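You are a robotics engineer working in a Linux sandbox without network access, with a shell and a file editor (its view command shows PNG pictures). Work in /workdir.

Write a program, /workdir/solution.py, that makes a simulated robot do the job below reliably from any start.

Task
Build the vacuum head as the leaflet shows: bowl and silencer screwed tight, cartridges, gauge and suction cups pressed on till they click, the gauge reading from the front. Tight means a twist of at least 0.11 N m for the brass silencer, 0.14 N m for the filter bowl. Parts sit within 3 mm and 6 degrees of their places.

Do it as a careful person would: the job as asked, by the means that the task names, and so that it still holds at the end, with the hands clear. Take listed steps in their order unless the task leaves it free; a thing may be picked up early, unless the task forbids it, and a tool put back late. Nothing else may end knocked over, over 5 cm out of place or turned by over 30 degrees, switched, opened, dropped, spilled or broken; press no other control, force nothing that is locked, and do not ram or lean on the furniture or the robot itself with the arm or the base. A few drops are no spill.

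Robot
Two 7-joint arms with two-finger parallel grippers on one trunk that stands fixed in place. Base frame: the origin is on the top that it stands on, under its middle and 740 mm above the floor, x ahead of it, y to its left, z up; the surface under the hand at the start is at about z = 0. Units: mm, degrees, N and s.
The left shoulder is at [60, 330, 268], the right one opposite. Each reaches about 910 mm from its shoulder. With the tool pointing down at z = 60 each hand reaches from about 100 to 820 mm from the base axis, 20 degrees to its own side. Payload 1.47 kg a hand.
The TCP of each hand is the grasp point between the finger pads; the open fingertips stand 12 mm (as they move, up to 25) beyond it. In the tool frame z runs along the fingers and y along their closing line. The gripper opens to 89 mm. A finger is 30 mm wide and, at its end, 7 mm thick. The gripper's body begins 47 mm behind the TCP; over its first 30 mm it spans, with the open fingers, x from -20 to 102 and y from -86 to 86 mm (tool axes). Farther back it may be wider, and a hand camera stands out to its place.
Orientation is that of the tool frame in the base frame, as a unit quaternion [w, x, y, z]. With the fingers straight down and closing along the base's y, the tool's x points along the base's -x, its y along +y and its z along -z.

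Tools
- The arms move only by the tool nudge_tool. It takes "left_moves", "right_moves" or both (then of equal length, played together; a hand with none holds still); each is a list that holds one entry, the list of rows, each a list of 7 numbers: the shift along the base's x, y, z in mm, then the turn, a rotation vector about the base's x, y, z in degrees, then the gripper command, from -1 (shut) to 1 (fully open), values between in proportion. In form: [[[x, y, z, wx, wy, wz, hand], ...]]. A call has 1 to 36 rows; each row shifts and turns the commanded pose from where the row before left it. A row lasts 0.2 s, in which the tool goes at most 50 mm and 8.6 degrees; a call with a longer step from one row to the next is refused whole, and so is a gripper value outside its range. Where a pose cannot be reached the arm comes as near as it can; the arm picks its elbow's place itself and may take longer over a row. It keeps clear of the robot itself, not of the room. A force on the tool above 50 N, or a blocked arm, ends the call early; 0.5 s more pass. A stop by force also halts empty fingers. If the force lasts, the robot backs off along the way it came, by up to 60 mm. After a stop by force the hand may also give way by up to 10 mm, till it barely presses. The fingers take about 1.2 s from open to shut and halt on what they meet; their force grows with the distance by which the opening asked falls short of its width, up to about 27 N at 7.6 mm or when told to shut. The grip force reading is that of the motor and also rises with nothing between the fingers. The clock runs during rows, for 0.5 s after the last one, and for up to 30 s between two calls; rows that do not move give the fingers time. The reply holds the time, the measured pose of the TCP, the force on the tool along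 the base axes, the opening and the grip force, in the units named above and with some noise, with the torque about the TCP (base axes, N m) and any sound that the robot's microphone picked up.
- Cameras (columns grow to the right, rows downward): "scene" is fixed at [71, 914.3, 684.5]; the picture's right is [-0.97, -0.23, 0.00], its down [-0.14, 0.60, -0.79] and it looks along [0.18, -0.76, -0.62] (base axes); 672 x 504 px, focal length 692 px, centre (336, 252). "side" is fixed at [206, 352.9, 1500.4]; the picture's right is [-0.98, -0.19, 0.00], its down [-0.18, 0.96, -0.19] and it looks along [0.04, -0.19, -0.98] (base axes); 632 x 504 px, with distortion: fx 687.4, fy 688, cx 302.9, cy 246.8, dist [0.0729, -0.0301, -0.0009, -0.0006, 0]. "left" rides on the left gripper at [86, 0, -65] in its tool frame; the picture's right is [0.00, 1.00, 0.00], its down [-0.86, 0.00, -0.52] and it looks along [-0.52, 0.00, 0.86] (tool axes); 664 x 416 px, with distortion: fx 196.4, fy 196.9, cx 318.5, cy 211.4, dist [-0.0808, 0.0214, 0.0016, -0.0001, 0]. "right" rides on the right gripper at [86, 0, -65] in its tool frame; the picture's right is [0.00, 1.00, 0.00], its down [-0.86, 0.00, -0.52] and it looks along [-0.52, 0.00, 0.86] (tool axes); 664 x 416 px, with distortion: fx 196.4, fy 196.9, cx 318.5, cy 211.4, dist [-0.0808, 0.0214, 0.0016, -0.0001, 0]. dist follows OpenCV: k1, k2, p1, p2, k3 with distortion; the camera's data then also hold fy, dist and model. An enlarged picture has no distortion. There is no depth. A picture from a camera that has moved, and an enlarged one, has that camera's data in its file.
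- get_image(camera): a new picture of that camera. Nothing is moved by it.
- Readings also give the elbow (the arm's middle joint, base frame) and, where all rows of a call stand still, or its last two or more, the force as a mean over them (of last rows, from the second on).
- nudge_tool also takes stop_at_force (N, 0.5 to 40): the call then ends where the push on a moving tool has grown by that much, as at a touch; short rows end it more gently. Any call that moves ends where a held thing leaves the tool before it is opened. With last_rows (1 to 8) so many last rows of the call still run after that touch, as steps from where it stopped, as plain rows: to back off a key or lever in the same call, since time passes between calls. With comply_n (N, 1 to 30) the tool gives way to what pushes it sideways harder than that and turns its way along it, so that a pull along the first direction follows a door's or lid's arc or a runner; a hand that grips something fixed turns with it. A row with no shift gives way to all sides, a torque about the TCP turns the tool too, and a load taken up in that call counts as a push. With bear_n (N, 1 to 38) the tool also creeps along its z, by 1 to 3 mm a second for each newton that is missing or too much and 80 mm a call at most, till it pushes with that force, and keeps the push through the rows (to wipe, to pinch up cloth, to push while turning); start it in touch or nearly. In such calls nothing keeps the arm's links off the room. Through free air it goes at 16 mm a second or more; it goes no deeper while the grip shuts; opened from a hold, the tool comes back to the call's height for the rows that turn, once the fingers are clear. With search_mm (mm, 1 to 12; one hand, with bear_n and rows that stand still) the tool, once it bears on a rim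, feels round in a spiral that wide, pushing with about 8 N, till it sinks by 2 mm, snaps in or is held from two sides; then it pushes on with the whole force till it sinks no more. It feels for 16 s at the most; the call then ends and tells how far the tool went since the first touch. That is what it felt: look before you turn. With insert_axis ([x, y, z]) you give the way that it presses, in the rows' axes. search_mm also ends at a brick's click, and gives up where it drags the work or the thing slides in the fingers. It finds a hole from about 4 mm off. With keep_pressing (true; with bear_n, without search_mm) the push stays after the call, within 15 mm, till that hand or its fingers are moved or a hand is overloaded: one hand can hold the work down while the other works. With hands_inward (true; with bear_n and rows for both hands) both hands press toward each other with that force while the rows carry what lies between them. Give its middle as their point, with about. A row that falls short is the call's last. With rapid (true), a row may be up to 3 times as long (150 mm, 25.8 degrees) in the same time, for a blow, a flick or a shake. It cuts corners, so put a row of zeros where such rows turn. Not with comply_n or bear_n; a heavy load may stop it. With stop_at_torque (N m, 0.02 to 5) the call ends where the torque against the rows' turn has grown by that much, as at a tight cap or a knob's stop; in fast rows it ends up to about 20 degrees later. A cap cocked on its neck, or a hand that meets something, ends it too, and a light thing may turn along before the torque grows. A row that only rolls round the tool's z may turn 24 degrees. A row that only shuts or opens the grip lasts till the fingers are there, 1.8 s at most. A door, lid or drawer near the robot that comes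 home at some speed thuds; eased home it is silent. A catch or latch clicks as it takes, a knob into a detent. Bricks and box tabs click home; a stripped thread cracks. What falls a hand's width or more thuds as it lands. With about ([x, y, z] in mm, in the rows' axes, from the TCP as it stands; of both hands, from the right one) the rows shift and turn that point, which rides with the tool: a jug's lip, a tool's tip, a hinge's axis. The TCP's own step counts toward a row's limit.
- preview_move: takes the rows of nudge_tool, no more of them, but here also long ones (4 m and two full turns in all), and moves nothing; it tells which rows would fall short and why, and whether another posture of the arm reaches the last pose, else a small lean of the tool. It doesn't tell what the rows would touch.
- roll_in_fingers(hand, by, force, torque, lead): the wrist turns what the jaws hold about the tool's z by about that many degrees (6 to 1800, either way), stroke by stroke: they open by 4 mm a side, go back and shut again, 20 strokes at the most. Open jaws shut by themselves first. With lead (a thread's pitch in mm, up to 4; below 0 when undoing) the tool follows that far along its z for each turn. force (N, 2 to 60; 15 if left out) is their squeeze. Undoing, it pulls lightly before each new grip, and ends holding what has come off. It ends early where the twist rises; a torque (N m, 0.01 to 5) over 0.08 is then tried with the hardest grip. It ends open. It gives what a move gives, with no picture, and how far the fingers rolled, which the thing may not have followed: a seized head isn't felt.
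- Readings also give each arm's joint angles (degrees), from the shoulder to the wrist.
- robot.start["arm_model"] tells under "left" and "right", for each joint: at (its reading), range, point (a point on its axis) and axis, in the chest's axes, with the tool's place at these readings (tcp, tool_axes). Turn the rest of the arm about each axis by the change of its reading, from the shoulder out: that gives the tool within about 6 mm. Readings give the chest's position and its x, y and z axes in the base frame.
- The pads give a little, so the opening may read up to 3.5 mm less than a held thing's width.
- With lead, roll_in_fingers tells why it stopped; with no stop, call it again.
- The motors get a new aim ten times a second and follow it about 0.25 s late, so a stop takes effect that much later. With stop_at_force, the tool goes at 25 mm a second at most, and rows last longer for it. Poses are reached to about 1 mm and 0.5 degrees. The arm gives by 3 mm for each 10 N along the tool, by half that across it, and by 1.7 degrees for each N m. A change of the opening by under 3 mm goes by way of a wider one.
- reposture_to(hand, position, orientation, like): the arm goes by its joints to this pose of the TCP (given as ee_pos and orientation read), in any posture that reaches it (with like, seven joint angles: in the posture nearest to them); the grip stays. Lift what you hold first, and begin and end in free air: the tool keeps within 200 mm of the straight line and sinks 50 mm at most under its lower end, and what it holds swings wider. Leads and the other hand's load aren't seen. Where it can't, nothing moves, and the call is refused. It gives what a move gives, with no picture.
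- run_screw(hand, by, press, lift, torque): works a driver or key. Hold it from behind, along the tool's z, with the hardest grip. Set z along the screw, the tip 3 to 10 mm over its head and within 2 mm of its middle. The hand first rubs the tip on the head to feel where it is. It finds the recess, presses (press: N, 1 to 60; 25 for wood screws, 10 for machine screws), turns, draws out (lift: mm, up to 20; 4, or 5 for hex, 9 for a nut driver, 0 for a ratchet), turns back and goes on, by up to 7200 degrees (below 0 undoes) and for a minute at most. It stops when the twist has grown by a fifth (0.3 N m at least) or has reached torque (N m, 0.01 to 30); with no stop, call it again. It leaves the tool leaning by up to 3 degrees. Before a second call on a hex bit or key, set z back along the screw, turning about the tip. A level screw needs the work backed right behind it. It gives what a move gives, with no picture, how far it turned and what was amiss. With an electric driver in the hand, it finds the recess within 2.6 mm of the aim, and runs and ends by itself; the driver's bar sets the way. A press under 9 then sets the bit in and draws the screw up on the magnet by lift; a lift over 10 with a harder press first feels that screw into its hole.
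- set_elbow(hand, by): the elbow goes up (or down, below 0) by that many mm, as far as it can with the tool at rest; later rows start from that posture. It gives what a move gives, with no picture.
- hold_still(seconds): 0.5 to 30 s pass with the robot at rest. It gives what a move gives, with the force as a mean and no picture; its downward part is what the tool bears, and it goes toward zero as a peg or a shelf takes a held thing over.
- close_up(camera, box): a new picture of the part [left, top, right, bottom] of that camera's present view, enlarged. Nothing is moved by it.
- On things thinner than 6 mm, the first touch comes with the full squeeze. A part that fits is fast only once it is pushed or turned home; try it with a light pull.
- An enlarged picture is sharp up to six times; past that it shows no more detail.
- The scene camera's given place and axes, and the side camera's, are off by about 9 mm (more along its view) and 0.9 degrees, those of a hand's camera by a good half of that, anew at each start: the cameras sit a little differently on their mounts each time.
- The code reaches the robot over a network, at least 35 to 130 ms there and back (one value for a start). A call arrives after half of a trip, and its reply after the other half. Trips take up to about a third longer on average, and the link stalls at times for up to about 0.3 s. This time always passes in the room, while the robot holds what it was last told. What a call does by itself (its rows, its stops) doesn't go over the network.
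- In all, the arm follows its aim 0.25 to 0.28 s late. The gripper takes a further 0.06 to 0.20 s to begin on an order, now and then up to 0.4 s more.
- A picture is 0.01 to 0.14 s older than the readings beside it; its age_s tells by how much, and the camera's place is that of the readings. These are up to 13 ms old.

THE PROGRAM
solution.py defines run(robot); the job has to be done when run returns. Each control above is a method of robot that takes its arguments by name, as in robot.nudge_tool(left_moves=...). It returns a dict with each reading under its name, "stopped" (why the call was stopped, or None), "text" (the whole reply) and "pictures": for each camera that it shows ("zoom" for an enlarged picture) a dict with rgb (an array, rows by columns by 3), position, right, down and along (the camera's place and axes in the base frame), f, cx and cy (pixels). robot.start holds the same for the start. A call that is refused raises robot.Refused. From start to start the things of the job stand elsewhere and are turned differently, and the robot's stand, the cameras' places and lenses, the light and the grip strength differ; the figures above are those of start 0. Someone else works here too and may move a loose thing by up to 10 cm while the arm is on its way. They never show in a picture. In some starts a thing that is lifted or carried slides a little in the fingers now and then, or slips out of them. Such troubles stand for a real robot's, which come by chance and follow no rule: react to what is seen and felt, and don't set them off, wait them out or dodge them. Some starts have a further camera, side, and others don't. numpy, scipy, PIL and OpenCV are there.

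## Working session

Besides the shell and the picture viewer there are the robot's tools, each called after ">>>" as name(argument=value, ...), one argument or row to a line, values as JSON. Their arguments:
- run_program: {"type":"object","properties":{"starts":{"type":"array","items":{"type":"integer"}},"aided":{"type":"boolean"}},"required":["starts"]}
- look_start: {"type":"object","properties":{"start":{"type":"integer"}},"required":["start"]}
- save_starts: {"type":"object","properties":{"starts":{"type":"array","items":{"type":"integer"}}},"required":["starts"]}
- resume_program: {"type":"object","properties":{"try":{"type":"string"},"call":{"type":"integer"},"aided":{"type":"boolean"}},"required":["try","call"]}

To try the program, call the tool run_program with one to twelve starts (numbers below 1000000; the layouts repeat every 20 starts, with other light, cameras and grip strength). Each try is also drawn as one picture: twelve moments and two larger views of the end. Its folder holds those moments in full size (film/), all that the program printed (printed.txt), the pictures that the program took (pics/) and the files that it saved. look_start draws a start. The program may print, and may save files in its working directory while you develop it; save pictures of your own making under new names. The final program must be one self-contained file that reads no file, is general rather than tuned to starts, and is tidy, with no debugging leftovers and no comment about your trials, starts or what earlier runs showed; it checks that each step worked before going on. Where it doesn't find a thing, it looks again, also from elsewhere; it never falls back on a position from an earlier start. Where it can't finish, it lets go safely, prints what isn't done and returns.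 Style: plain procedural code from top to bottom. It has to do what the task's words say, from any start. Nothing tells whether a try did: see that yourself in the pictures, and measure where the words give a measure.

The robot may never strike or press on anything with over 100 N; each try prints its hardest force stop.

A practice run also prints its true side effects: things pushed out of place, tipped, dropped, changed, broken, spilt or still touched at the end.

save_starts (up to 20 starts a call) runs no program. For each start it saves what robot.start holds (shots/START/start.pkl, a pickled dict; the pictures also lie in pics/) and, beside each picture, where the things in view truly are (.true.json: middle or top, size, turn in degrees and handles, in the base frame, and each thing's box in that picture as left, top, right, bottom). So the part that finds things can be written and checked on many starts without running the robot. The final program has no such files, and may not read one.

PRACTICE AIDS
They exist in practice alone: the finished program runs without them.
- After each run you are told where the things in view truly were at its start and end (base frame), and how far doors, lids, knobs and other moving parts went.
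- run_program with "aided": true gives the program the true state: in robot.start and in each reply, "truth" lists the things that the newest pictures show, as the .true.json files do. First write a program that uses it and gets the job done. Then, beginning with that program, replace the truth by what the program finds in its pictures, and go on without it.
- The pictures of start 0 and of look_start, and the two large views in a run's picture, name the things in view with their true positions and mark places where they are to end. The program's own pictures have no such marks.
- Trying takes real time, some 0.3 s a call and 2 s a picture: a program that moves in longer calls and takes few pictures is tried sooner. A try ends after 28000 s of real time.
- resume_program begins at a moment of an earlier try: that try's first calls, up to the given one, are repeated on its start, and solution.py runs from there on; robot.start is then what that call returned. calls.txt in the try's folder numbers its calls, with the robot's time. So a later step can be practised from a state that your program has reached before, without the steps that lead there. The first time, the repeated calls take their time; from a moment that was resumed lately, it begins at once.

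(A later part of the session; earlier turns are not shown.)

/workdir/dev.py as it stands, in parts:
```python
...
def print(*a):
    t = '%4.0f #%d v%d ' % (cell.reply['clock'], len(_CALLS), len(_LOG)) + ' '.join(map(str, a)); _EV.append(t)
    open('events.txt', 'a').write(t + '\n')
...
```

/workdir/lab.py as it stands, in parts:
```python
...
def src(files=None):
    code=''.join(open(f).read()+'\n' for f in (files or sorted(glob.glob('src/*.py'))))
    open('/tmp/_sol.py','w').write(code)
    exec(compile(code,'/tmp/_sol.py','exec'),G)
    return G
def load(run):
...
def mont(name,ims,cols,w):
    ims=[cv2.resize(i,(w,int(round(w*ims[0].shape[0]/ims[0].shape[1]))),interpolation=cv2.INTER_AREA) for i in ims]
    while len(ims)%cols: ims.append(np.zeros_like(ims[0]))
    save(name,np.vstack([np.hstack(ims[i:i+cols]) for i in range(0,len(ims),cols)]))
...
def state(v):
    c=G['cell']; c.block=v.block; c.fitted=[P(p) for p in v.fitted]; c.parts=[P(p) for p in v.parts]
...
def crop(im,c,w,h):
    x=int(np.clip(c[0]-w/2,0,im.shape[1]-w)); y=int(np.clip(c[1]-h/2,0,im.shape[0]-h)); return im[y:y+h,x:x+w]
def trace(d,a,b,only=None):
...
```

>>> run_program(
  starts=[300,301,302,303,304,305,306,307,308,309,310,311],
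  aided=true,
)

```text
start 300: the program ran to its end; ended at 1031 s after 535 calls; force stops 0; side effects: none; picture: runs/014_start300/film.png
truly, at the start (base frame, mm): filter element middle [210.0, 363.0, 18.0], turned 31.0 degrees; orange buffer sleeve middle [120.0, 239.0, 20.0], turned -164.0 degrees; orange buffer sleeve middle [345.0, 479.0, 20.0], turned -87.0 degrees; orange buffer sleeve middle [400.0, 305.0, 20.0], turned -50.0 degrees; orange buffer sleeve middle [515.0, 383.0, 20.0], turned -85.0 degrees; tie bar middle [214.0, 236.0, 6.0], turned -127.0 degrees; tie bar middle [173.0, -147.0, 6.0], turned 153.0 degrees; ejector cartridge middle [223.0, 128.0, 26.0], turned -90.0 degrees; ejector cartridge middle [223.0, 80.0, 26.0], turned -90.0 degrees; brass silencer middle [223.0, 32.0, 34.0], turned -90.0 degrees; vacuum gauge middle [223.0, -24.0, 27.0], turned -90.0 degrees; filter bowl middle [467.0, 285.0, 22.0], turned 103.0 degrees; blue suction cup middle [275.0, -190.0, 21.0], turned -88.0 degrees; blue suction cup middle [388.0, -215.0, 21.0], turned -104.0 degrees; blue suction cup middle [470.0, -187.0, 21.0], turned 101.0 degrees; blue suction cup middle [563.0, -272.0, 21.0], turned -41.0 degrees
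truly, at the end (base frame, mm): filter element middle [398.0, 95.0, 68.0], turned 16.0 degrees; orange buffer sleeve middle [405.0, 185.0, 70.0], turned -165.0 degrees; orange buffer sleeve middle [331.0, 185.0, 70.0], turned -86.0 degrees; orange buffer sleeve middle [405.0, -85.0, 70.0], turned -49.0 degrees; orange buffer sleeve middle [331.0, -85.0, 70.0], turned -91.0 degrees; tie bar middle [368.0, 184.0, 96.0], turned -90.0 degrees; tie bar middle [368.0, -85.0, 96.0], turned 90.0 degrees; ejector cartridge middle [336.0, 118.0, 51.0], turned -77.0 degrees; ejector cartridge middle [336.0, 54.0, 52.0], turned -90.0 degrees; brass silencer middle [402.0, 15.0, 64.0], turned -87.0 degrees; vacuum gauge middle [338.0, -14.0, 55.0], turned -90.0 degrees; filter bowl middle [398.0, 95.0, 72.0], turned 47.0 degrees; blue suction cup middle [405.0, 185.0, 124.0], turned -85.0 degrees; blue suction cup middle [331.0, 185.0, 124.0], turned -104.0 degrees; blue suction cup middle [405.0, -85.0, 124.0], turned 101.0 degrees; blue suction cup middle [331.0, -85.0, 124.0], turned -44.0 degrees
real 1316 sim 1031 retries 3 | 1031 #535 v89 the vacuum head is built

start 301: the program ran to its end; ended at 930 s after 452 calls; force stops 0; side effects: none; picture: runs/014_start301/film.png
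truly, at the start (base frame, mm): filter element middle [264.0, 178.0, 18.0], turned 165.0 degrees; orange buffer sleeve middle [251.0, 329.0, 20.0], turned 51.0 degrees; orange buffer sleeve middle [412.0, 406.0, 20.0], turned -141.0 degrees; orange buffer sleeve middle [280.0, 89.0, 20.0], turned -3.0 degrees; orange buffer sleeve middle [369.0, 535.0, 20.0], turned 9.0 degrees; tie bar middle [129.0, 177.0, 6.0], turned 20.0 degrees; tie bar middle [124.0, -45.0, 6.0], turned 96.0 degrees; ejector cartridge middle [223.0, 178.0, 26.0], turned -90.0 degrees; ejector cartridge middle [223.0, 130.0, 26.0], turned -90.0 degrees; brass silencer middle [223.0, 82.0, 34.0], turned -90.0 degrees; vacuum gauge middle [223.0, 26.0, 27.0], turned -90.0 degrees; filter bowl middle [447.0, 501.0, 22.0], turned 176.0 degrees; blue suction cup middle [368.0, -155.0, 21.0], turned 141.0 degrees; blue suction cup middle [318.0, -230.0, 21.0], turned -58.0 degrees; blue suction cup middle [441.0, -144.0, 21.0], turned -91.0 degrees; blue suction cup middle [409.0, -230.0, 21.0], turned 107.0 degrees
truly, at the end (base frame, mm): filter element middle [398.0, 145.0, 68.0], turned 161.0 degrees; orange buffer sleeve middle [405.0, 235.0, 70.0], turned 47.0 degrees; orange buffer sleeve middle [331.0, -35.0, 70.0], turned -142.0 degrees; orange buffer sleeve middle [331.0, 235.0, 70.0], turned -9.0 degrees; orange buffer sleeve middle [405.0, -35.0, 70.0], turned 2.0 degrees; tie bar middle [368.0, -35.0, 96.0], turned 90.0 degrees; tie bar middle [368.0, 235.0, 96.0], turned 91.0 degrees; ejector cartridge middle [336.0, 168.0, 51.0], turned -78.0 degrees; ejector cartridge middle [336.0, 103.0, 51.0], turned -81.0 degrees; brass silencer middle [402.0, 65.0, 64.0], turned -86.0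 degrees; vacuum gauge middle [338.0, 36.0, 55.0], turned -90.0 degrees; filter bowl middle [398.0, 145.0, 72.0], turned 180.0 degrees; blue suction cup middle [331.0, 235.0, 124.0], turned 147.0 degrees; blue suction cup middle [405.0, -35.0, 124.0], turned -53.0 degrees; blue suction cup middle [405.0, 235.0, 124.0], turned -86.0 degrees; blue suction cup middle [331.0, -35.0, 124.0], turned 112.0 degrees
real 1164 sim 930 retries 1 |  930 #452 v80 the vacuum head is built

start 302: the program ran to its end; ended at 980 s after 467 calls; force stops 0; side effects: none; picture: runs/014_start302/film.png
truly, at the start (base frame, mm): filter element middle [513.0, 576.0, 18.0], turned 149.0 degrees; orange buffer sleeve middle [473.0, 439.0, 20.0], turned -170.0 degrees; orange buffer sleeve middle [578.0, 595.0, 20.0], turned -140.0 degrees; orange buffer sleeve middle [286.0, 348.0, 20.0], turned 13.0 degrees; orange buffer sleeve middle [489.0, 375.0, 20.0], turned -154.0 degrees; tie bar middle [121.0, 548.0, 6.0], turned 31.0 degrees; tie bar middle [481.0, 192.0, 6.0], turned 17.0 degrees; ejector cartridge middle [240.0, 362.0, 26.0], turned -166.0 degrees; ejector cartridge middle [223.0, 280.0, 26.0], turned -90.0 degrees; brass silencer middle [223.0, 232.0, 34.0], turned -90.0 degrees; vacuum gauge middle [223.0, 176.0, 27.0], turned -90.0 degrees; filter bowl middle [448.0, 541.0, 22.0], turned 48.0 degrees; blue suction cup middle [223.0, 29.0, 21.0], turned -110.0 degrees; blue suction cup middle [270.0, -65.0, 21.0], turned -61.0 degrees; blue suction cup middle [385.0, 5.0, 21.0], turned -60.0 degrees; blue suction cup middle [565.0, -49.0, 21.0], turned -78.0 degrees
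truly, at the end (base frame, mm): filter element middle [398.0, 295.0, 68.0], turned 148.0 degrees; orange buffer sleeve middle [405.0, 115.0, 70.0], turned -169.0 degrees; orange buffer sleeve middle [331.0, 385.0, 70.0], turned -143.0 degrees; orange buffer sleeve middle [405.0, 385.0, 70.0], turned 15.0 degrees; orange buffer sleeve middle [331.0, 115.0, 70.0], turned -152.0 degrees; tie bar middle [368.0, 385.0, 96.0], turned -90.0 degrees; tie bar middle [369.0, 115.0, 96.0], turned -90.0 degrees; ejector cartridge middle [336.0, 254.0, 51.0], turned -160.0 degrees; ejector cartridge middle [336.0, 318.0, 51.0], turned -131.0 degrees; brass silencer middle [402.0, 215.0, 64.0], turned -88.0 degrees; vacuum gauge middle [338.0, 186.0, 55.0], turned -90.0 degrees; filter bowl middle [398.0, 295.0, 72.0], turned 53.0 degrees; blue suction cup middle [331.0, 115.0, 124.0], turned -105.0 degrees; blue suction cup middle [331.0, 385.0, 124.0], turned -61.0 degrees; blue suction cup middle [405.0, 385.0, 124.0], turned -67.0 degrees; blue suction cup middle [405.0, 115.0, 124.0], turned -76.0 degrees
real 1203 sim 980 retries 0 |  980 #467 v78 the vacuum head is built

start 303: the program ran to its end; ended at 965 s after 454 calls; force stops 0; side effects: none; picture: runs/014_start303/film.png
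truly, at the start (base frame, mm): filter element middle [468.0, 101.0, 18.0], turned -107.0 degrees; orange buffer sleeve middle [481.0, -25.0, 20.0], turned 0.0 degrees; orange buffer sleeve middle [270.0, 90.0, 20.0], turned 102.0 degrees; orange buffer sleeve middle [273.0, 266.0, 20.0], turned -157.0 degrees; orange buffer sleeve middle [157.0, 122.0, 20.0], turned -105.0 degrees; tie bar middle [320.0, 394.0, 6.0], turned 101.0 degrees; tie bar middle [127.0, -84.0, 6.0], turned 125.0 degrees; ejector cartridge middle [223.0, 78.0, 26.0], turned -90.0 degrees; ejector cartridge middle [223.0, 30.0, 26.0], turned -90.0 degrees; brass silencer middle [223.0, -18.0, 34.0], turned -90.0 degrees; vacuum gauge middle [223.0, -74.0, 27.0], turned -90.0 degrees; filter bowl middle [480.0, 291.0, 22.0], turned -114.0 degrees; blue suction cup middle [267.0, -240.0, 21.0], turned -74.0 degrees; blue suction cup middle [375.0, -348.0, 21.0], turned -86.0 degrees; blue suction cup middle [463.0, -218.0, 21.0], turned -67.0 degrees; blue suction cup middle [446.0, -339.0, 21.0], turned -60.0 degrees
truly, at the end (base frame, mm): filter element middle [398.0, 45.0, 68.0], turned -79.0 degrees; orange buffer sleeve middle [331.0, -135.0, 70.0], turned -19.0 degrees; orange buffer sleeve middle [405.0, -135.0, 70.0], turned 100.0 degrees; orange buffer sleeve middle [331.0, 135.0, 70.0], turned -139.0 degrees; orange buffer sleeve middle [405.0, 135.0, 70.0], turned -105.0 degrees; tie bar middle [368.0, 135.0, 96.0], turned 90.0 degrees; tie bar middle [368.0, -135.0, 96.0], turned -90.0 degrees; ejector cartridge middle [336.0, 4.0, 51.0], turned -90.0 degrees; ejector cartridge middle [336.0, 68.0, 51.0], turned -77.0 degrees; brass silencer middle [402.0, -35.0, 64.0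], turned -84.0 degrees; vacuum gauge middle [338.0, -64.0, 55.0], turned -90.0 degrees; filter bowl middle [398.0, 45.0, 72.0], turned -109.0 degrees; blue suction cup middle [405.0, 135.0, 124.0], turned -80.0 degrees; blue suction cup middle [331.0, -135.0, 124.0], turned -79.0 degrees; blue suction cup middle [331.0, 135.0, 124.0], turned -60.0 degrees; blue suction cup middle [405.0, -135.0, 124.0], turned -60.0 degrees
real 1209 sim 965 retries 2 |  965 #454 v83 the vacuum head is built

start 304: the program ran to its end; ended at 927 s after 439 calls; force stops 0; side effects: none; picture: runs/014_start304/film.png
truly, at the start (base frame, mm): filter element middle [527.0, 76.0, 18.0], turned -19.0 degrees; orange buffer sleeve middle [488.0, 401.0, 20.0], turned -177.0 degrees; orange buffer sleeve middle [331.0, 315.0, 20.0], turned 173.0 degrees; orange buffer sleeve middle [403.0, 295.0, 20.0], turned -77.0 degrees; orange buffer sleeve middle [309.0, 228.0, 20.0], turned -129.0 degrees; tie bar middle [242.0, 304.0, 6.0], turned 92.0 degrees; tie bar middle [326.0, -248.0, 6.0], turned 179.0 degrees; ejector cartridge middle [273.0, 128.0, 26.0], turned -90.0 degrees; ejector cartridge middle [273.0, 80.0, 26.0], turned -90.0 degrees; brass silencer middle [273.0, 32.0, 34.0], turned -90.0 degrees; vacuum gauge middle [273.0, -24.0, 27.0], turned -90.0 degrees; filter bowl middle [470.0, 345.0, 22.0], turned -69.0 degrees; blue suction cup middle [415.0, -206.0, 21.0], turned -63.0 degrees; blue suction cup middle [405.0, -306.0, 21.0], turned -98.0 degrees; blue suction cup middle [495.0, -213.0, 21.0], turned -88.0 degrees; blue suction cup middle [509.0, -300.0, 21.0], turned -58.0 degrees
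truly, at the end (base frame, mm): filter element middle [448.0, 95.0, 68.0], turned -1.0 degrees; orange buffer sleeve middle [381.0, -85.0, 70.0], turned -170.0 degrees; orange buffer sleeve middle [455.0, 185.0, 70.0], turned 168.0 degrees; orange buffer sleeve middle [455.0, -85.0, 70.0], turned -74.0 degrees; orange buffer sleeve middle [381.0, 185.0, 70.0], turned -166.0 degrees; tie bar middle [418.0, -85.0, 96.0], turned 90.0 degrees; tie bar middle [418.0, 185.0, 96.0], turned -90.0 degrees; ejector cartridge middle [386.0, 118.0, 51.0], turned -82.0 degrees; ejector cartridge middle [386.0, 54.0, 52.0], turned -94.0 degrees; brass silencer middle [452.0, 15.0, 64.0], turned -87.0 degrees; vacuum gauge middle [388.0, -14.0, 55.0], turned -90.0 degrees; filter bowl middle [448.0, 95.0, 72.0], turned -69.0 degrees; blue suction cup middle [455.0, -85.0, 124.0], turned -63.0 degrees; blue suction cup middle [381.0, -85.0, 124.0], turned -102.0 degrees; blue suction cup middle [455.0, 185.0, 124.0], turned -81.0 degrees; blue suction cup middle [381.0, 185.0, 124.0], turned -58.0 degrees
real 1182 sim 927 retries 1 |  927 #439 v80 the vacuum head is built

start 305: the program ran to its end; ended at 990 s after 482 calls; force stops 0; side effects: none; picture: runs/014_start305/film.png
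truly, at the start (base frame, mm): filter element middle [170.0, -13.0, 18.0], turned 147.0 degrees; orange buffer sleeve middle [459.0, 171.0, 20.0], turned -113.0 degrees; orange buffer sleeve middle [291.0, 237.0, 20.0], turned 62.0 degrees; orange buffer sleeve middle [247.0, 161.0, 20.0], turned -176.0 degrees; orange buffer sleeve middle [335.0, 70.0, 20.0], turned 43.0 degrees; tie bar middle [516.0, 180.0, 6.0], turned 13.0 degrees; tie bar middle [208.0, -331.0, 6.0], turned -109.0 degrees; ejector cartridge middle [273.0, 28.0, 26.0], turned -90.0 degrees; ejector cartridge middle [273.0, -20.0, 26.0], turned -90.0 degrees; brass silencer middle [273.0, -68.0, 34.0], turned -90.0 degrees; vacuum gauge middle [252.0, -225.0, 23.0], turned 139.0 degrees; filter bowl middle [408.0, 288.0, 22.0], turned -62.0 degrees; blue suction cup middle [420.0, -283.0, 21.0], turned -74.0 degrees; blue suction cup middle [420.0, -417.0, 21.0], turned -83.0 degrees; blue suction cup middle [512.0, -296.0, 21.0], turned 126.0 degrees; blue suction cup middle [540.0, -403.0, 21.0], turned -83.0 degrees
truly, at the end (base frame, mm): filter element middle [448.0, -5.0, 68.0], turned -1.0 degrees; orange buffer sleeve middle [381.0, -185.0, 70.0], turned -108.0 degrees; orange buffer sleeve middle [381.0, 85.0, 70.0], turned 67.0 degrees; orange buffer sleeve middle [455.0, -185.0, 70.0], turned -178.0 degrees; orange buffer sleeve middle [455.0, 85.0, 70.0], turned 22.0 degrees; tie bar middle [418.0, 85.0, 96.0], turned 90.0 degrees; tie bar middle [418.0, -186.0, 96.0], turned -90.0 degrees; ejector cartridge middle [386.0, 18.0, 51.0], turned -77.0 degrees; ejector cartridge middle [386.0, -46.0, 51.0], turned -94.0 degrees; brass silencer middle [452.0, -85.0, 64.0], turned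 -83.0 degrees; vacuum gauge middle [388.0, -114.0, 55.0], turned -90.0 degrees; filter bowl middle [448.0, -5.0, 72.0], turned -60.0 degrees; blue suction cup middle [455.0, -185.0, 124.0], turned -78.0 degrees; blue suction cup middle [381.0, -185.0, 124.0], turned -79.0 degrees; blue suction cup middle [381.0, 85.0, 124.0], turned 127.0 degrees; blue suction cup middle [455.0, 85.0, 124.0], turned -82.0 degrees
real 1256 sim 990 retries 2 |  990 #482 v86 the vacuum head is built

start 306: the program ran to its end; ended at 911 s after 440 calls; force stops 0; side effects: none; picture: runs/014_start306/film.png
truly, at the start (base frame, mm): filter element middle [477.0, 129.0, 18.0], turned 108.0 degrees; orange buffer sleeve middle [284.0, 39.0, 20.0], turned -33.0 degrees; orange buffer sleeve middle [410.0, 293.0, 20.0], turned -136.0 degrees; orange buffer sleeve middle [537.0, 318.0, 20.0], turned -161.0 degrees; orange buffer sleeve middle [317.0, 207.0, 20.0], turned 68.0 degrees; tie bar middle [198.0, 238.0, 6.0], turned 114.0 degrees; tie bar middle [119.0, -61.0, 6.0], turned -72.0 degrees; ejector cartridge middle [223.0, 28.0, 26.0], turned -90.0 degrees; ejector cartridge middle [223.0, -20.0, 26.0], turned -90.0 degrees; brass silencer middle [223.0, -68.0, 34.0], turned -90.0 degrees; vacuum gauge middle [193.0, -183.0, 23.0], turned -127.0 degrees; filter bowl middle [417.0, 190.0, 22.0], turned -93.0 degrees; blue suction cup middle [322.0, -289.0, 21.0], turned -84.0 degrees; blue suction cup middle [301.0, -402.0, 21.0], turned -177.0 degrees; blue suction cup middle [397.0, -282.0, 21.0], turned -87.0 degrees; blue suction cup middle [544.0, -320.0, 21.0], turned -69.0 degrees
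truly, at the end (base frame, mm): filter element middle [398.0, -5.0, 68.0], turned 113.0 degrees; orange buffer sleeve middle [405.0, 85.0, 70.0], turned -65.0 degrees; orange buffer sleeve middle [331.0, 85.0, 70.0], turned -128.0 degrees; orange buffer sleeve middle [405.0, -185.0, 70.0], turned -158.0 degrees; orange buffer sleeve middle [331.0, -185.0, 70.0], turned 62.0 degrees; tie bar middle [368.0, 85.0, 96.0], turned 90.0 degrees; tie bar middle [368.0, -185.0, 96.0], turned 91.0 degrees; ejector cartridge middle [336.0, 18.0, 51.0], turned -76.0 degrees; ejector cartridge middle [336.0, -46.0, 51.0], turned -89.0 degrees; brass silencer middle [402.0, -85.0, 64.0], turned -87.0 degrees; vacuum gauge middle [338.0, -114.0, 55.0], turned -90.0 degrees; filter bowl middle [398.0, -5.0, 72.0], turned -90.0 degrees; blue suction cup middle [405.0, -185.0, 124.0], turned -90.0 degrees; blue suction cup middle [331.0, -185.0, 124.0], turned -177.0 degrees; blue suction cup middle [331.0, 85.0, 124.0], turned -82.0 degrees; blue suction cup middle [405.0, 85.0, 124.0], turned -66.0 degrees
real 1136 sim 911 retries 0 |  911 #440 v77 the vacuum head is built

start 307: the program ran to its end; ended at 973 s after 459 calls; force stops 0; side effects: none; picture: runs/014_start307/film.png
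truly, at the start (base frame, mm): filter element middle [351.0, 429.0, 18.0], turned -86.0 degrees; orange buffer sleeve middle [329.0, 288.0, 20.0], turned 23.0 degrees; orange buffer sleeve middle [471.0, 144.0, 20.0], turned 17.0 degrees; orange buffer sleeve middle [230.0, 400.0, 20.0], turned 84.0 degrees; orange buffer sleeve middle [243.0, 272.0, 20.0], turned 123.0 degrees; tie bar middle [112.0, 61.0, 6.0], turned -104.0 degrees; tie bar middle [228.0, -219.0, 6.0], turned 89.0 degrees; ejector cartridge middle [170.0, 181.0, 22.0], turned -7.0 degrees; ejector cartridge middle [223.0, 80.0, 26.0], turned -90.0 degrees; brass silencer middle [223.0, 32.0, 34.0], turned -90.0 degrees; vacuum gauge middle [223.0, -24.0, 27.0], turned -90.0 degrees; filter bowl middle [375.0, 350.0, 22.0], turned -42.0 degrees; blue suction cup middle [219.0, -119.0, 21.0], turned 140.0 degrees; blue suction cup middle [316.0, -337.0, 21.0], turned -7.0 degrees; blue suction cup middle [470.0, -129.0, 21.0], turned -93.0 degrees; blue suction cup middle [406.0, -282.0, 21.0], turned 49.0 degrees
truly, at the end (base frame, mm): filter element middle [398.0, 95.0, 68.0], turned -84.0 degrees; orange buffer sleeve middle [331.0, 185.0, 70.0], turned 25.0 degrees; orange buffer sleeve middle [331.0, -85.0, 70.0], turned 20.0 degrees; orange buffer sleeve middle [405.0, 185.0, 70.0], turned 86.0 degrees; orange buffer sleeve middle [405.0, -85.0, 70.0], turned 128.0 degrees; tie bar middle [368.0, -86.0, 96.0], turned -90.0 degrees; tie bar middle [368.0, 185.0, 96.0], turned 90.0 degrees; ejector cartridge middle [336.0, 118.0, 51.0], turned -34.0 degrees; ejector cartridge middle [336.0, 54.0, 51.0], turned -93.0 degrees; brass silencer middle [402.0, 15.0, 64.0], turned -82.0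 degrees; vacuum gauge middle [338.0, -14.0, 55.0], turned -90.0 degrees; filter bowl middle [398.0, 95.0, 72.0], turned -39.0 degrees; blue suction cup middle [331.0, 185.0, 124.0], turned 134.0 degrees; blue suction cup middle [331.0, -85.0, 124.0], turned -7.0 degrees; blue suction cup middle [405.0, 185.0, 124.0], turned -95.0 degrees; blue suction cup middle [405.0, -85.0, 124.0], turned 48.0 degrees
real 1218 sim 973 retries 1 |  973 #459 v80 the vacuum head is built

start 308: the program ran to its end; ended at 930 s after 432 calls; force stops 0; side effects: none; picture: runs/014_start308/film.png
truly, at the start (base frame, mm): filter element middle [232.0, 349.0, 18.0], turned 141.0 degrees; orange buffer sleeve middle [515.0, 249.0, 20.0], turned 99.0 degrees; orange buffer sleeve middle [518.0, 200.0, 20.0], turned 100.0 degrees; orange buffer sleeve middle [541.0, -34.0, 20.0], turned 171.0 degrees; orange buffer sleeve middle [599.0, 262.0, 20.0], turned 0.0 degrees; tie bar middle [349.0, 268.0, 6.0], turned 66.0 degrees; tie bar middle [287.0, -396.0, 6.0], turned 100.0 degrees; ejector cartridge middle [273.0, 78.0, 26.0], turned -90.0 degrees; ejector cartridge middle [273.0, 30.0, 26.0], turned -90.0 degrees; brass silencer middle [273.0, -18.0, 34.0], turned -90.0 degrees; vacuum gauge middle [273.0, -74.0, 27.0], turned -90.0 degrees; filter bowl middle [484.0, 327.0, 22.0], turned -50.0 degrees; blue suction cup middle [286.0, -264.0, 21.0], turned -128.0 degrees; blue suction cup middle [367.0, -321.0, 21.0], turned -92.0 degrees; blue suction cup middle [524.0, -216.0, 21.0], turned -84.0 degrees; blue suction cup middle [419.0, -250.0, 21.0], turned 65.0 degrees
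truly, at the end (base frame, mm): filter element middle [448.0, 45.0, 68.0], turned 145.0 degrees; orange buffer sleeve middle [381.0, 135.0, 70.0], turned 105.0 degrees; orange buffer sleeve middle [455.0, -135.0, 70.0], turned 101.0 degrees; orange buffer sleeve middle [381.0, -135.0, 70.0], turned 165.0 degrees; orange buffer sleeve middle [455.0, 135.0, 70.0], turned 0.0 degrees; tie bar middle [418.0, 135.0, 96.0], turned 90.0 degrees; tie bar middle [418.0, -135.0, 96.0], turned 90.0 degrees; ejector cartridge middle [386.0, 68.0, 52.0], turned -76.0 degrees; ejector cartridge middle [386.0, 4.0, 52.0], turned -88.0 degrees; brass silencer middle [452.0, -35.0, 64.0], turned -86.0 degrees; vacuum gauge middle [388.0, -64.0, 55.0], turned -90.0 degrees; filter bowl middle [448.0, 45.0, 72.0], turned -83.0 degrees; blue suction cup middle [381.0, 135.0, 124.0], turned -128.0 degrees; blue suction cup middle [381.0, -135.0, 124.0], turned -98.0 degrees; blue suction cup middle [455.0, 135.0, 124.0], turned -85.0 degrees; blue suction cup middle [455.0, -135.0, 124.0], turned 69.0 degrees
real 1152 sim 930 retries 0 |  930 #432 v77 the vacuum head is built

start 309: the program ran to its end; ended at 940 s after 469 calls; force stops 0; side effects: none; picture: runs/014_start309/film.png
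truly, at the start (base frame, mm): filter element middle [408.0, 270.0, 18.0], turned -158.0 degrees; orange buffer sleeve middle [164.0, 310.0, 20.0], turned 44.0 degrees; orange buffer sleeve middle [513.0, 292.0, 20.0], turned -30.0 degrees; orange buffer sleeve middle [381.0, 360.0, 20.0], turned -84.0 degrees; orange buffer sleeve middle [531.0, 231.0, 20.0], turned 85.0 degrees; tie bar middle [200.0, 155.0, 6.0], turned 166.0 degrees; tie bar middle [165.0, -20.0, 6.0], turned -49.0 degrees; ejector cartridge middle [273.0, 78.0, 26.0], turned -90.0 degrees; ejector cartridge middle [273.0, 30.0, 26.0], turned -90.0 degrees; brass silencer middle [273.0, -18.0, 34.0], turned -90.0 degrees; vacuum gauge middle [273.0, -74.0, 27.0], turned -90.0 degrees; filter bowl middle [504.0, 437.0, 22.0], turned 158.0 degrees; blue suction cup middle [390.0, -232.0, 21.0], turned -90.0 degrees; blue suction cup middle [415.0, -338.0, 21.0], turned -54.0 degrees; blue suction cup middle [568.0, -214.0, 21.0], turned -79.0 degrees; blue suction cup middle [499.0, -271.0, 21.0], turned -129.0 degrees
truly, at the end (base frame, mm): filter element middle [448.0, 45.0, 68.0], turned -154.0 degrees; orange buffer sleeve middle [455.0, 135.0, 70.0], turned 105.0 degrees; orange buffer sleeve middle [455.0, -135.0, 70.0], turned -30.0 degrees; orange buffer sleeve middle [381.0, 135.0, 70.0], turned -89.0 degrees; orange buffer sleeve middle [381.0, -135.0, 70.0], turned 79.0 degrees; tie bar middle [418.0, 134.0, 96.0], turned 90.0 degrees; tie bar middle [418.0, -135.0, 96.0], turned -90.0 degrees; ejector cartridge middle [386.0, 68.0, 51.0], turned -76.0 degrees; ejector cartridge middle [386.0, 4.0, 51.0], turned -83.0 degrees; brass silencer middle [452.0, -35.0, 64.0], turned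 -88.0 degrees; vacuum gauge middle [388.0, -64.0, 55.0], turned -90.0 degrees; filter bowl middle [448.0, 45.0, 72.0], turned 162.0 degrees; blue suction cup middle [455.0, -135.0, 124.0], turned -93.0 degrees; blue suction cup middle [381.0, -135.0, 124.0], turned -54.0 degrees; blue suction cup middle [455.0, 135.0, 124.0], turned -84.0 degrees; blue suction cup middle [381.0, 135.0, 124.0], turned -128.0 degrees
real 1208 sim 940 retries 1 |  940 #469 v81 the vacuum head is built

start 310: the program ran to its end; ended at 938 s after 429 calls; force stops 0; side effects: none; picture: runs/014_start310/film.png
truly, at the start (base frame, mm): filter element middle [431.0, 298.0, 18.0], turned -148.0 degrees; orange buffer sleeve middle [564.0, 348.0, 20.0], turned 112.0 degrees; orange buffer sleeve middle [544.0, -68.0, 20.0], turned -107.0 degrees; orange buffer sleeve middle [536.0, 51.0, 20.0], turned 117.0 degrees; orange buffer sleeve middle [362.0, 402.0, 20.0], turned 47.0 degrees; tie bar middle [198.0, -64.0, 6.0], turned 170.0 degrees; tie bar middle [301.0, -278.0, 6.0], turned -43.0 degrees; ejector cartridge middle [273.0, 78.0, 26.0], turned -90.0 degrees; ejector cartridge middle [273.0, 30.0, 26.0], turned -90.0 degrees; brass silencer middle [273.0, -18.0, 34.0], turned -90.0 degrees; vacuum gauge middle [273.0, -74.0, 27.0], turned -90.0 degrees; filter bowl middle [508.0, 118.0, 22.0], turned 96.0 degrees; blue suction cup middle [425.0, -239.0, 21.0], turned -100.0 degrees; blue suction cup middle [400.0, -312.0, 21.0], turned -94.0 degrees; blue suction cup middle [559.0, -231.0, 21.0], turned -107.0 degrees; blue suction cup middle [569.0, -325.0, 21.0], turned -113.0 degrees
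truly, at the end (base frame, mm): filter element middle [448.0, 45.0, 68.0], turned -144.0 degrees; orange buffer sleeve middle [381.0, 134.0, 70.0], turned 117.0 degrees; orange buffer sleeve middle [381.0, -135.0, 70.0], turned -110.0 degrees; orange buffer sleeve middle [455.0, -135.0, 70.0], turned 116.0 degrees; orange buffer sleeve middle [455.0, 135.0, 70.0], turned 54.0 degrees; tie bar middle [418.0, 135.0, 96.0], turned -90.0 degrees; tie bar middle [418.0, -135.0, 96.0], turned -90.0 degrees; ejector cartridge middle [386.0, 68.0, 51.0], turned -74.0 degrees; ejector cartridge middle [386.0, 4.0, 51.0], turned -92.0 degrees; brass silencer middle [452.0, -35.0, 64.0], turned -84.0 degrees; vacuum gauge middle [388.0, -64.0, 55.0], turned -90.0 degrees; filter bowl middle [448.0, 45.0, 72.0], turned 72.0 degrees; blue suction cup middle [455.0, -135.0, 124.0], turned -103.0 degrees; blue suction cup middle [381.0, -135.0, 124.0], turned -96.0 degrees; blue suction cup middle [455.0, 135.0, 124.0], turned -112.0 degrees; blue suction cup middle [381.0, 135.0, 124.0], turned -112.0 degrees
real 1192 sim 938 retries 0 |  938 #429 v77 the vacuum head is built

start 311: the program ran to its end; ended at 1028 s after 497 calls; force stops 0; side effects: none; picture: runs/014_start311/film.png
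truly, at the start (base frame, mm): filter element middle [318.0, 109.0, 18.0], turned -116.0 degrees; orange buffer sleeve middle [559.0, 414.0, 20.0], turned 159.0 degrees; orange buffer sleeve middle [647.0, 293.0, 20.0], turned -116.0 degrees; orange buffer sleeve middle [502.0, -68.0, 20.0], turned 93.0 degrees; orange buffer sleeve middle [231.0, 195.0, 20.0], turned 93.0 degrees; tie bar middle [174.0, 22.0, 6.0], turned 164.0 degrees; tie bar middle [252.0, -347.0, 6.0], turned 15.0 degrees; ejector cartridge middle [281.0, 105.0, 10.0], turned 10.0 degrees; ejector cartridge middle [273.0, -20.0, 26.0], turned -90.0 degrees; brass silencer middle [273.0, -68.0, 34.0], turned -90.0 degrees; vacuum gauge middle [273.0, -124.0, 27.0], turned -90.0 degrees; filter bowl middle [439.0, 290.0, 22.0], turned 135.0 degrees; blue suction cup middle [310.0, -235.0, 21.0], turned -92.0 degrees; blue suction cup middle [422.0, -299.0, 21.0], turned 137.0 degrees; blue suction cup middle [611.0, -295.0, 21.0], turned 97.0 degrees; blue suction cup middle [525.0, -351.0, 21.0], turned -102.0 degrees
truly, at the end (base frame, mm): filter element middle [448.0, -5.0, 68.0], turned -112.0 degrees; orange buffer sleeve middle [381.0, 85.0, 70.0], turned 165.0 degrees; orange buffer sleeve middle [455.0, -185.0, 70.0], turned -123.0 degrees; orange buffer sleeve middle [455.0, 84.0, 70.0], turned 139.0 degrees; orange buffer sleeve middle [381.0, -185.0, 70.0], turned 92.0 degrees; tie bar middle [418.0, 85.0, 96.0], turned -90.0 degrees; tie bar middle [418.0, -185.0, 96.0], turned 90.0 degrees; ejector cartridge middle [386.0, -46.0, 52.0], turned 3.0 degrees; ejector cartridge middle [386.0, 18.0, 51.0], turned -82.0 degrees; brass silencer middle [452.0, -85.0, 64.0], turned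 -87.0 degrees; vacuum gauge middle [388.0, -114.0, 55.0], turned -90.0 degrees; filter bowl middle [448.0, -5.0, 72.0], turned 138.0 degrees; blue suction cup middle [455.0, 85.0, 124.0], turned -95.0 degrees; blue suction cup middle [455.0, -185.0, 124.0], turned 143.0 degrees; blue suction cup middle [381.0, -185.0, 124.0], turned 146.0 degrees; blue suction cup middle [381.0, 85.0, 124.0], turned -105.0 degrees
real 1269 sim 1028 retries 1 | 1028 #497 v86 the vacuum head is built
```

```bash
cd /workdir; for s in 300 301 303 304 305 307 309 311; do echo "== $s"; grep -v "CAL \|SEAT .* felt 1 height -\?[01]\.\|PLAN.*seat=1" runs/014_start$s/events.txt | sed 's/ calls.*//; s/  */ /g' | cut -c1-140 | head -8; done
```

```text
== 300
 113 #50 v13 retrying: the filter element is not as it was
 132 #66 v16 EXAMINE filter element [211. 363. 18.] -> [211. 363. 18.] tilt 0 score 0.48 | true [210. 363. 18.] 0 23s
 140 #71 v17 retrying: the filter element is not as it was
 160 #86 v20 EXAMINE filter element [211. 363. 18.] -> [211. 363. 18.] tilt 0 score 0.47 | true [210. 363. 18.] 0 18s
 169 #91 v21 retrying: the filter element is not as it was
 185 #106 v24 EXAMINE filter element [211. 363. 18.] -> [211. 363. 18.] tilt 0 score 0.49 | true [210. 363. 18.] 0 15s
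 568 #238 v40 SEAT cartridge felt 1 height 2.0
1031 #535 v89 the vacuum head is built
== 301
 663 #276 v51 retrying: the sleeve has moved
 930 #452 v80 the vacuum head is built
== 303
 566 #211 v41 SEAT sleeve felt 1 height -2.7
 722 #291 v55 retrying: the tie bar has moved
 757 #312 v58 retrying: the right arm was stopped: stopped in row 2 (right hand): the held thing left the tool; the commanded pose is now th
 824 #358 v66 SLID tie bar [-1.2 -0. 3.7] tilt -0.1 gap 27.6 TRUE off [-0.4 0. 4. ] tilt 0
 965 #454 v83 the vacuum head is built
== 304
 289 #109 v23 SLID filter bowl [0. 0. 0.] tilt -0.0 gap 40.3 TRUE off [ 2.5 -0.3 -0.4] tilt 0
 541 #204 v39 retrying: the sleeve has moved
 651 #272 v51 SLID sleeve [-2.6 -0. 2.1] tilt -0.5 gap 21.3 TRUE off [-1.5 -0.8 1.8] tilt 0
 758 #342 v63 SLID tie bar [0. 0. 0.] tilt 0.0 gap 27.9 TRUE off [ 0. -0.2 3.5] tilt 0
 927 #439 v80 the vacuum head is built
== 305
 135 #59 v15 retrying: the left arm was stopped: stopped in row 13 (left hand): the held thing left the tool; the commanded pose is now the 
 171 #78 v19 SLID filter element [0. 0. 0.] tilt 0.0 gap 23.6 TRUE off [ 0.9 0.6 -0.5] tilt 180
 479 #157 v31 SLID cartridge [0.3 0. 3.2] tilt -0.0 gap 20.6 TRUE off [0.4 0.8 2.4] tilt 1
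 828 #369 v66 retrying: the hand touched something on its way to the suction cup
 844 #384 v69 EXAMINE suction cup [ 512. -296. 21.] -> | true [ 477. -343. 21.] 0 18s
 990 #482 v86 the vacuum head is built
== 307
 486 #166 v31 SLID cartridge [-1.7 -0. 2.2] tilt -1.0 gap 21.0 TRUE off [-0.6 -0.3 1.9] tilt 0
 762 #320 v57 retrying: the right arm fell short
 763 #321 v57 UNTANGLE right [97.0, -8.1, -21.5, 141.4, 16.9, 47.4, -101.5]
 787 #338 v60 EXAMINE tie bar [111. 61. 6.] -> [112. 61. 6.] tilt 0 score 0.73 | true [112. 61. 6.] 0 25s
 973 #459 v80 the vacuum head is built
== 309
 680 #298 v51 retrying: the left arm fell short
 681 #299 v51 UNTANGLE left [38.6, -48.7, -31.5, 166.1, -14.3, 88.4, 21.8]
 687 #302 v51 SETDOWN left [570. 449. 0.] 0
 940 #469 v81 the vacuum head is built
== 311
 300 #117 v23 SLID filter bowl [0. 0. 0.] tilt 0.0 gap 39.9 TRUE off [-0.9 -0.2 2. ] tilt 0
 461 #153 v28 SEAT cartridge felt 1 height 2.1
 468 #157 v28 PLAN cartridge right seat=0 cost 11.8 at [281. 104. 11.] tilt 90 grasp [100. -40.] release [105. 50.]
 485 #167 v30 SETDOWN right [510. 219. -0.] 0
 772 #332 v58 retrying: the hand touched something on its way to the tie bar
 807 #352 v61 EXAMINE tie bar [174. 23. 6.] -> | true [172. -44. 6.] 0 27s
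1028 #497 v86 the vacuum head is built
```

```bash
cd /workdir && cat > /tmp/a.py <<'E'
import pickle,glob,numpy as np
for r in sorted(glob.glob('runs/014_*'))[:12]:
    d=pickle.load(open(r+'/log.pkl','rb'))
    out=[]; heard=[]
    for c in d['calls']:
        rp=c.get('reply') or {}
        if c['name']=='roll_in_fingers':
            h=c['kw']['hand']; out.append('%d%s'%(rp['fingers rolled'],'T' if 'torque' in str(rp['stopped']) else ('' if not rp['stopped'] else '?')))
        if rp.get('heard'): heard.append(str(rp['heard']))
    import collections
    print(r[-3:],' '.join(out),dict(collections.Counter(heard)))
E
python3 - < /tmp/a.py; ls runs/014_start300 | head -20
```

```text
300 360 360 332T 2T 360 360 360 42T 1T {'snap': 7}
301 360 360 360 2T 2T 360 360 311T 1T {'snap': 7}
302 360 360 315T 1T 360 360 300T 1T {'snap': 7}
303 360 360 332T 1T 360 360 316T 1T {'snap': 7}
304 360 360 323T 1T 360 360 312T 2T {'snap': 7}
305 360 360 323T 2T 360 360 311T 1T {'thud, thud': 1, 'snap': 7}
306 360 360 332T 2T 360 360 315T 1T {'snap': 7}
307 360 360 332T 1T 360 360 321T 1T {'snap': 7}
308 360 360 360 2T 2T 360 360 360 21T 1T {'snap': 7}
309 360 360 360 1T 1T 360 360 309T 1T {'snap': 7}
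310 360 360 323T 1T 360 360 317T 1T {'snap': 7}
311 360 360 312T 2T 360 360 311T 2T {'snap': 7}
calls.txt
events.txt
film
film.png
log.pkl
pics
printed.txt
solution.py
views000.pkl
views040.pkl
views080.pkl
```

```bash
cd /workdir && cat > /tmp/a.py <<'E'
import lab, numpy as np
G=lab.src()
for r,a,b in (('014_start307',314,321),('014_start309',292,299)):
    V,d=lab.load(r)
    lab.trace(d,a,b)
    c=d['calls'][b-2]; h='left' if 'left_moves' in c['kw'] else 'right'
    for c in d['calls'][a:b]:
        if c['name'] in('nudge_tool','preview_move') and 'travel' in c['where']:
            rows=np.array(list(c['kw'].values())[0][0]); print(c['name'],len(rows),rows[:,:3].sum(0),c['reply'].get(h+'_joint angles'),c['reply']['text'][-100:].replace('\n','|') if c['name']=='preview_move' else '')
V,d=lab.load('014_start300')
ims=[]
for i in (12,16,20,24):
    v=V[i]; lab.state(v); ps=[p for p in G['cell'].parts if p.kind is G['ELEMENT']]
    p=ps[0]; others=G['fixtures']()+[G['prism_of'](o) for o in G['cell'].parts if o is not p]
    q=G['refined'](v,p.kind,p.pose,others)
    print(i,v.tag,p.score,q.score,G['edge_match'](v,p.kind,q.pose,others),G['colour_match'](v,p.kind,q.pose,np.zeros((1,2)),others),G['seen_outline'](v,p.kind,q.pose,others)[3])
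    c=G['project'](v,G['middle_of'](q))
    ims.append(lab.crop(v.rgb,c,240,240)); m=(G['colour_mask'](v,'pale')*255).astype(np.uint8); ims.append(lab.crop(np.dstack([m]*3),c,240,240))
lab.mont('/tmp/m.png',ims,4,260)
E
rm -f /tmp/m.png; python3 - < /tmp/a.py | cut -c1-220
```

```text
315 754 command<travel<park [292.7 668.2 214.9] F [0. 0. 0.] gap 39.5 head pan, tilt: [1.0, 64.9]
319 762 command<travel<look_do [112.7  56.5 114.3] F [-1. -0.  0.] gap 42.2 head pan, tilt: [1.0, 64.9]
320 763 command<glide<rise [113.   57.6 141.8] F [-0.  1.  0.] gap 42.2 head pan, tilt: [1.0, 64.9]
preview_move 14 [-93.66 480.74  43.  ] None every row is in reach
nudge_tool 14 [-93.66 480.74  43.  ] [-6.5, -14.9, -45.8, 130.4, -12.3, 60.4, 10.1] 
preview_move 19 [-181.53  726.12 -115.09] None every row is in reach
nudge_tool 36 [-181.53  726.12  -97.57] [98.0, -4.6, -22.2, 143.0, 20.1, 43.1, -104.7] 
292 675 command<glide<descend stop_a=6.0 [168.9 309.1  51.9] F [-0.  0.  0.] gap 35.3 
294 676 command<set_gap<close_ [168.8 309.1  52. ] F [-1.  0.  0.] gap 21.7 
295 679 command<glide<rise [168.4 309.6  91.8] F [ 0. -0. -0.] gap 21.7 
297 680 command<travel<bring_t [169.2 309.1  96.6] F [0. 0. 0.] gap 21.7 left hand out of reach, approached as far as the arm can: row 1 (row 1: the arm would meet the robot's body; short by 13.0 mm and 0.0 degrees)
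298 681 command<glide<rise [168.8 309.1 139.8] F [ 0. -0.  0.] gap 21.7 
preview_move 23 [ 291.98 -175.     88.  ] None every row is in reach
nudge_tool 23 [ 291.98 -175.     88.  ] [38.5, -41.8, -35.3, 170.3, -17.0, 77.5, 20.1] 
12 look_down_on<pick 0.5742434248268284 0.2547319116251397 0.6389331134654525 [0.4] 1.0
16 look_down_on<pick 0.4832584307516273 0.2918461098316577 0.6339662543899657 [0.46] 1.0
20 look_down_on<pick 0.4687627807847501 0.2898115153123074 0.6439867332428835 [0.45] 1.0
24 look_down_on<pick 0.48699767962192936 0.3077002331431115 0.612139884343742 [0.5] 1.0
```

View /tmp/m.png

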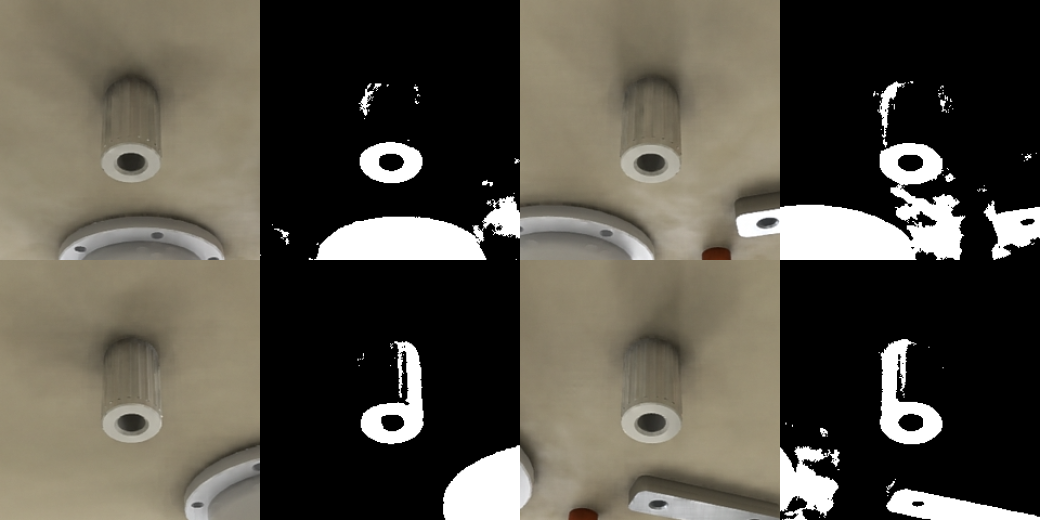

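```bash
cd /workdir && cat > /tmp/a.py <<'E'
import lab, numpy as np, glob, pickle
G=lab.src(); E=G['ELEMENT']
rows=[]
for r in sorted(glob.glob('runs/01[1-4]_*')):
    try: V,d=lab.load(r[5:])
    except Exception as e: continue
    for v in V[:30]:
        if not v.truth or v.block is None or v.holding or not v.tag.startswith(('look_down','overview')): continue
        T=[t for t in v.truth if t['name']=='filter element' and t['tilt'] in(0,180) and abs(t['centre'][2]-18)<1]
        if not T: continue
        lab.state(v); pose=G['at_rest'](E,np.array(T[0]['centre'],float))
        others=G['fixtures']()+[G['prism_of'](o) for o in G['cell'].parts if o.kind is not E]
        if G['seen_outline'](v,E,pose,others)[3]<.8: continue
        q=G['refined'](v,E,pose,others)
        pts,nr,_=E.skin; eye=G['eye_in'](v,q.pose); f=(G['unit'](eye-pts)*nr).sum(1)-.25; s=(f>0)&(abs(nr[:,2])<.1)
        if s.sum()<3: continue
        c=G['nearest'](G['against_table'](v),G['project'](v,G['apply'](q.pose,pts[s])))
        rows.append((r[5:],v.index,v.tag[:8],q.score,G['edge_match'](v,E,q.pose,others),np.percentile(c[:,0],[20,50,80]),np.percentile(c[:,2]-c[:,1],[20,50,80])))
rows.sort(key=lambda r:r[3])
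for r in rows[:14]+rows[len(rows)//2:len(rows)//2+3]: print(r[0],r[1],r[2],'%.2f %.2f'%r[3:5],r[5],r[6])
print(len(rows))
E
python3 - < /tmp/a.py
```

```text
014_start300 12 look_dow 0.23 0.63 [-0.29 -0.19 -0.12] [-0.01  0.01  0.01]
014_start300 16 look_dow 0.23 0.63 [-0.33 -0.19 -0.13] [-0.02 -0.    0.02]
012_start100 13 look_dow 0.24 0.57 [-0.25 -0.11 -0.05] [-0.    0.02  0.04]
014_start300 20 look_dow 0.29 0.64 [-0.31 -0.16 -0.08] [-0.    0.01  0.07]
012_start100 12 look_dow 0.31 0.55 [-0.21 -0.09 -0.05] [-0.    0.02  0.04]
012_start108 12 look_dow 0.38 0.66 [-0.34 -0.19 -0.06] [0.   0.03 0.07]
014_start300 24 look_dow 0.40 0.61 [-0.31 -0.19 -0.1 ] [-0.02  0.02  0.05]
012_start100 14 look_dow 0.40 0.63 [-0.2  -0.1  -0.07] [0.01 0.03 0.05]
011_start5 11 overview 0.43 0.67 [-0.41 -0.24 -0.12] [0.02 0.03 0.04]
012_start109 12 look_dow 0.48 0.61 [-0.38 -0.16 -0.07] [-0.02  0.03  0.05]
012_start114 11 overview 0.48 0.68 [-0.49 -0.32 -0.22] [-0.01  0.02  0.05]
012_start105 11 overview 0.49 0.59 [-0.43 -0.22 -0.11] [0.02 0.04 0.06]
014_start309 12 look_dow 0.49 0.61 [-0.33 -0.17 -0.1 ] [0.   0.02 0.04]
013_start201 22 look_dow 0.51 0.61 [-0.42 -0.22 -0.11] [-0.    0.02  0.05]
014_start305 4 overview 0.64 0.70 [-0.41 -0.23 -0.1 ] [0.04 0.06 0.08]
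014_start306 12 look_dow 0.65 0.66 [-0.19 -0.03  0.02] [0.04 0.05 0.06]
012_start106 16 look_dow 0.65 0.67 [-0.34 -0.04  0.04] [0.04 0.06 0.07]
118
```

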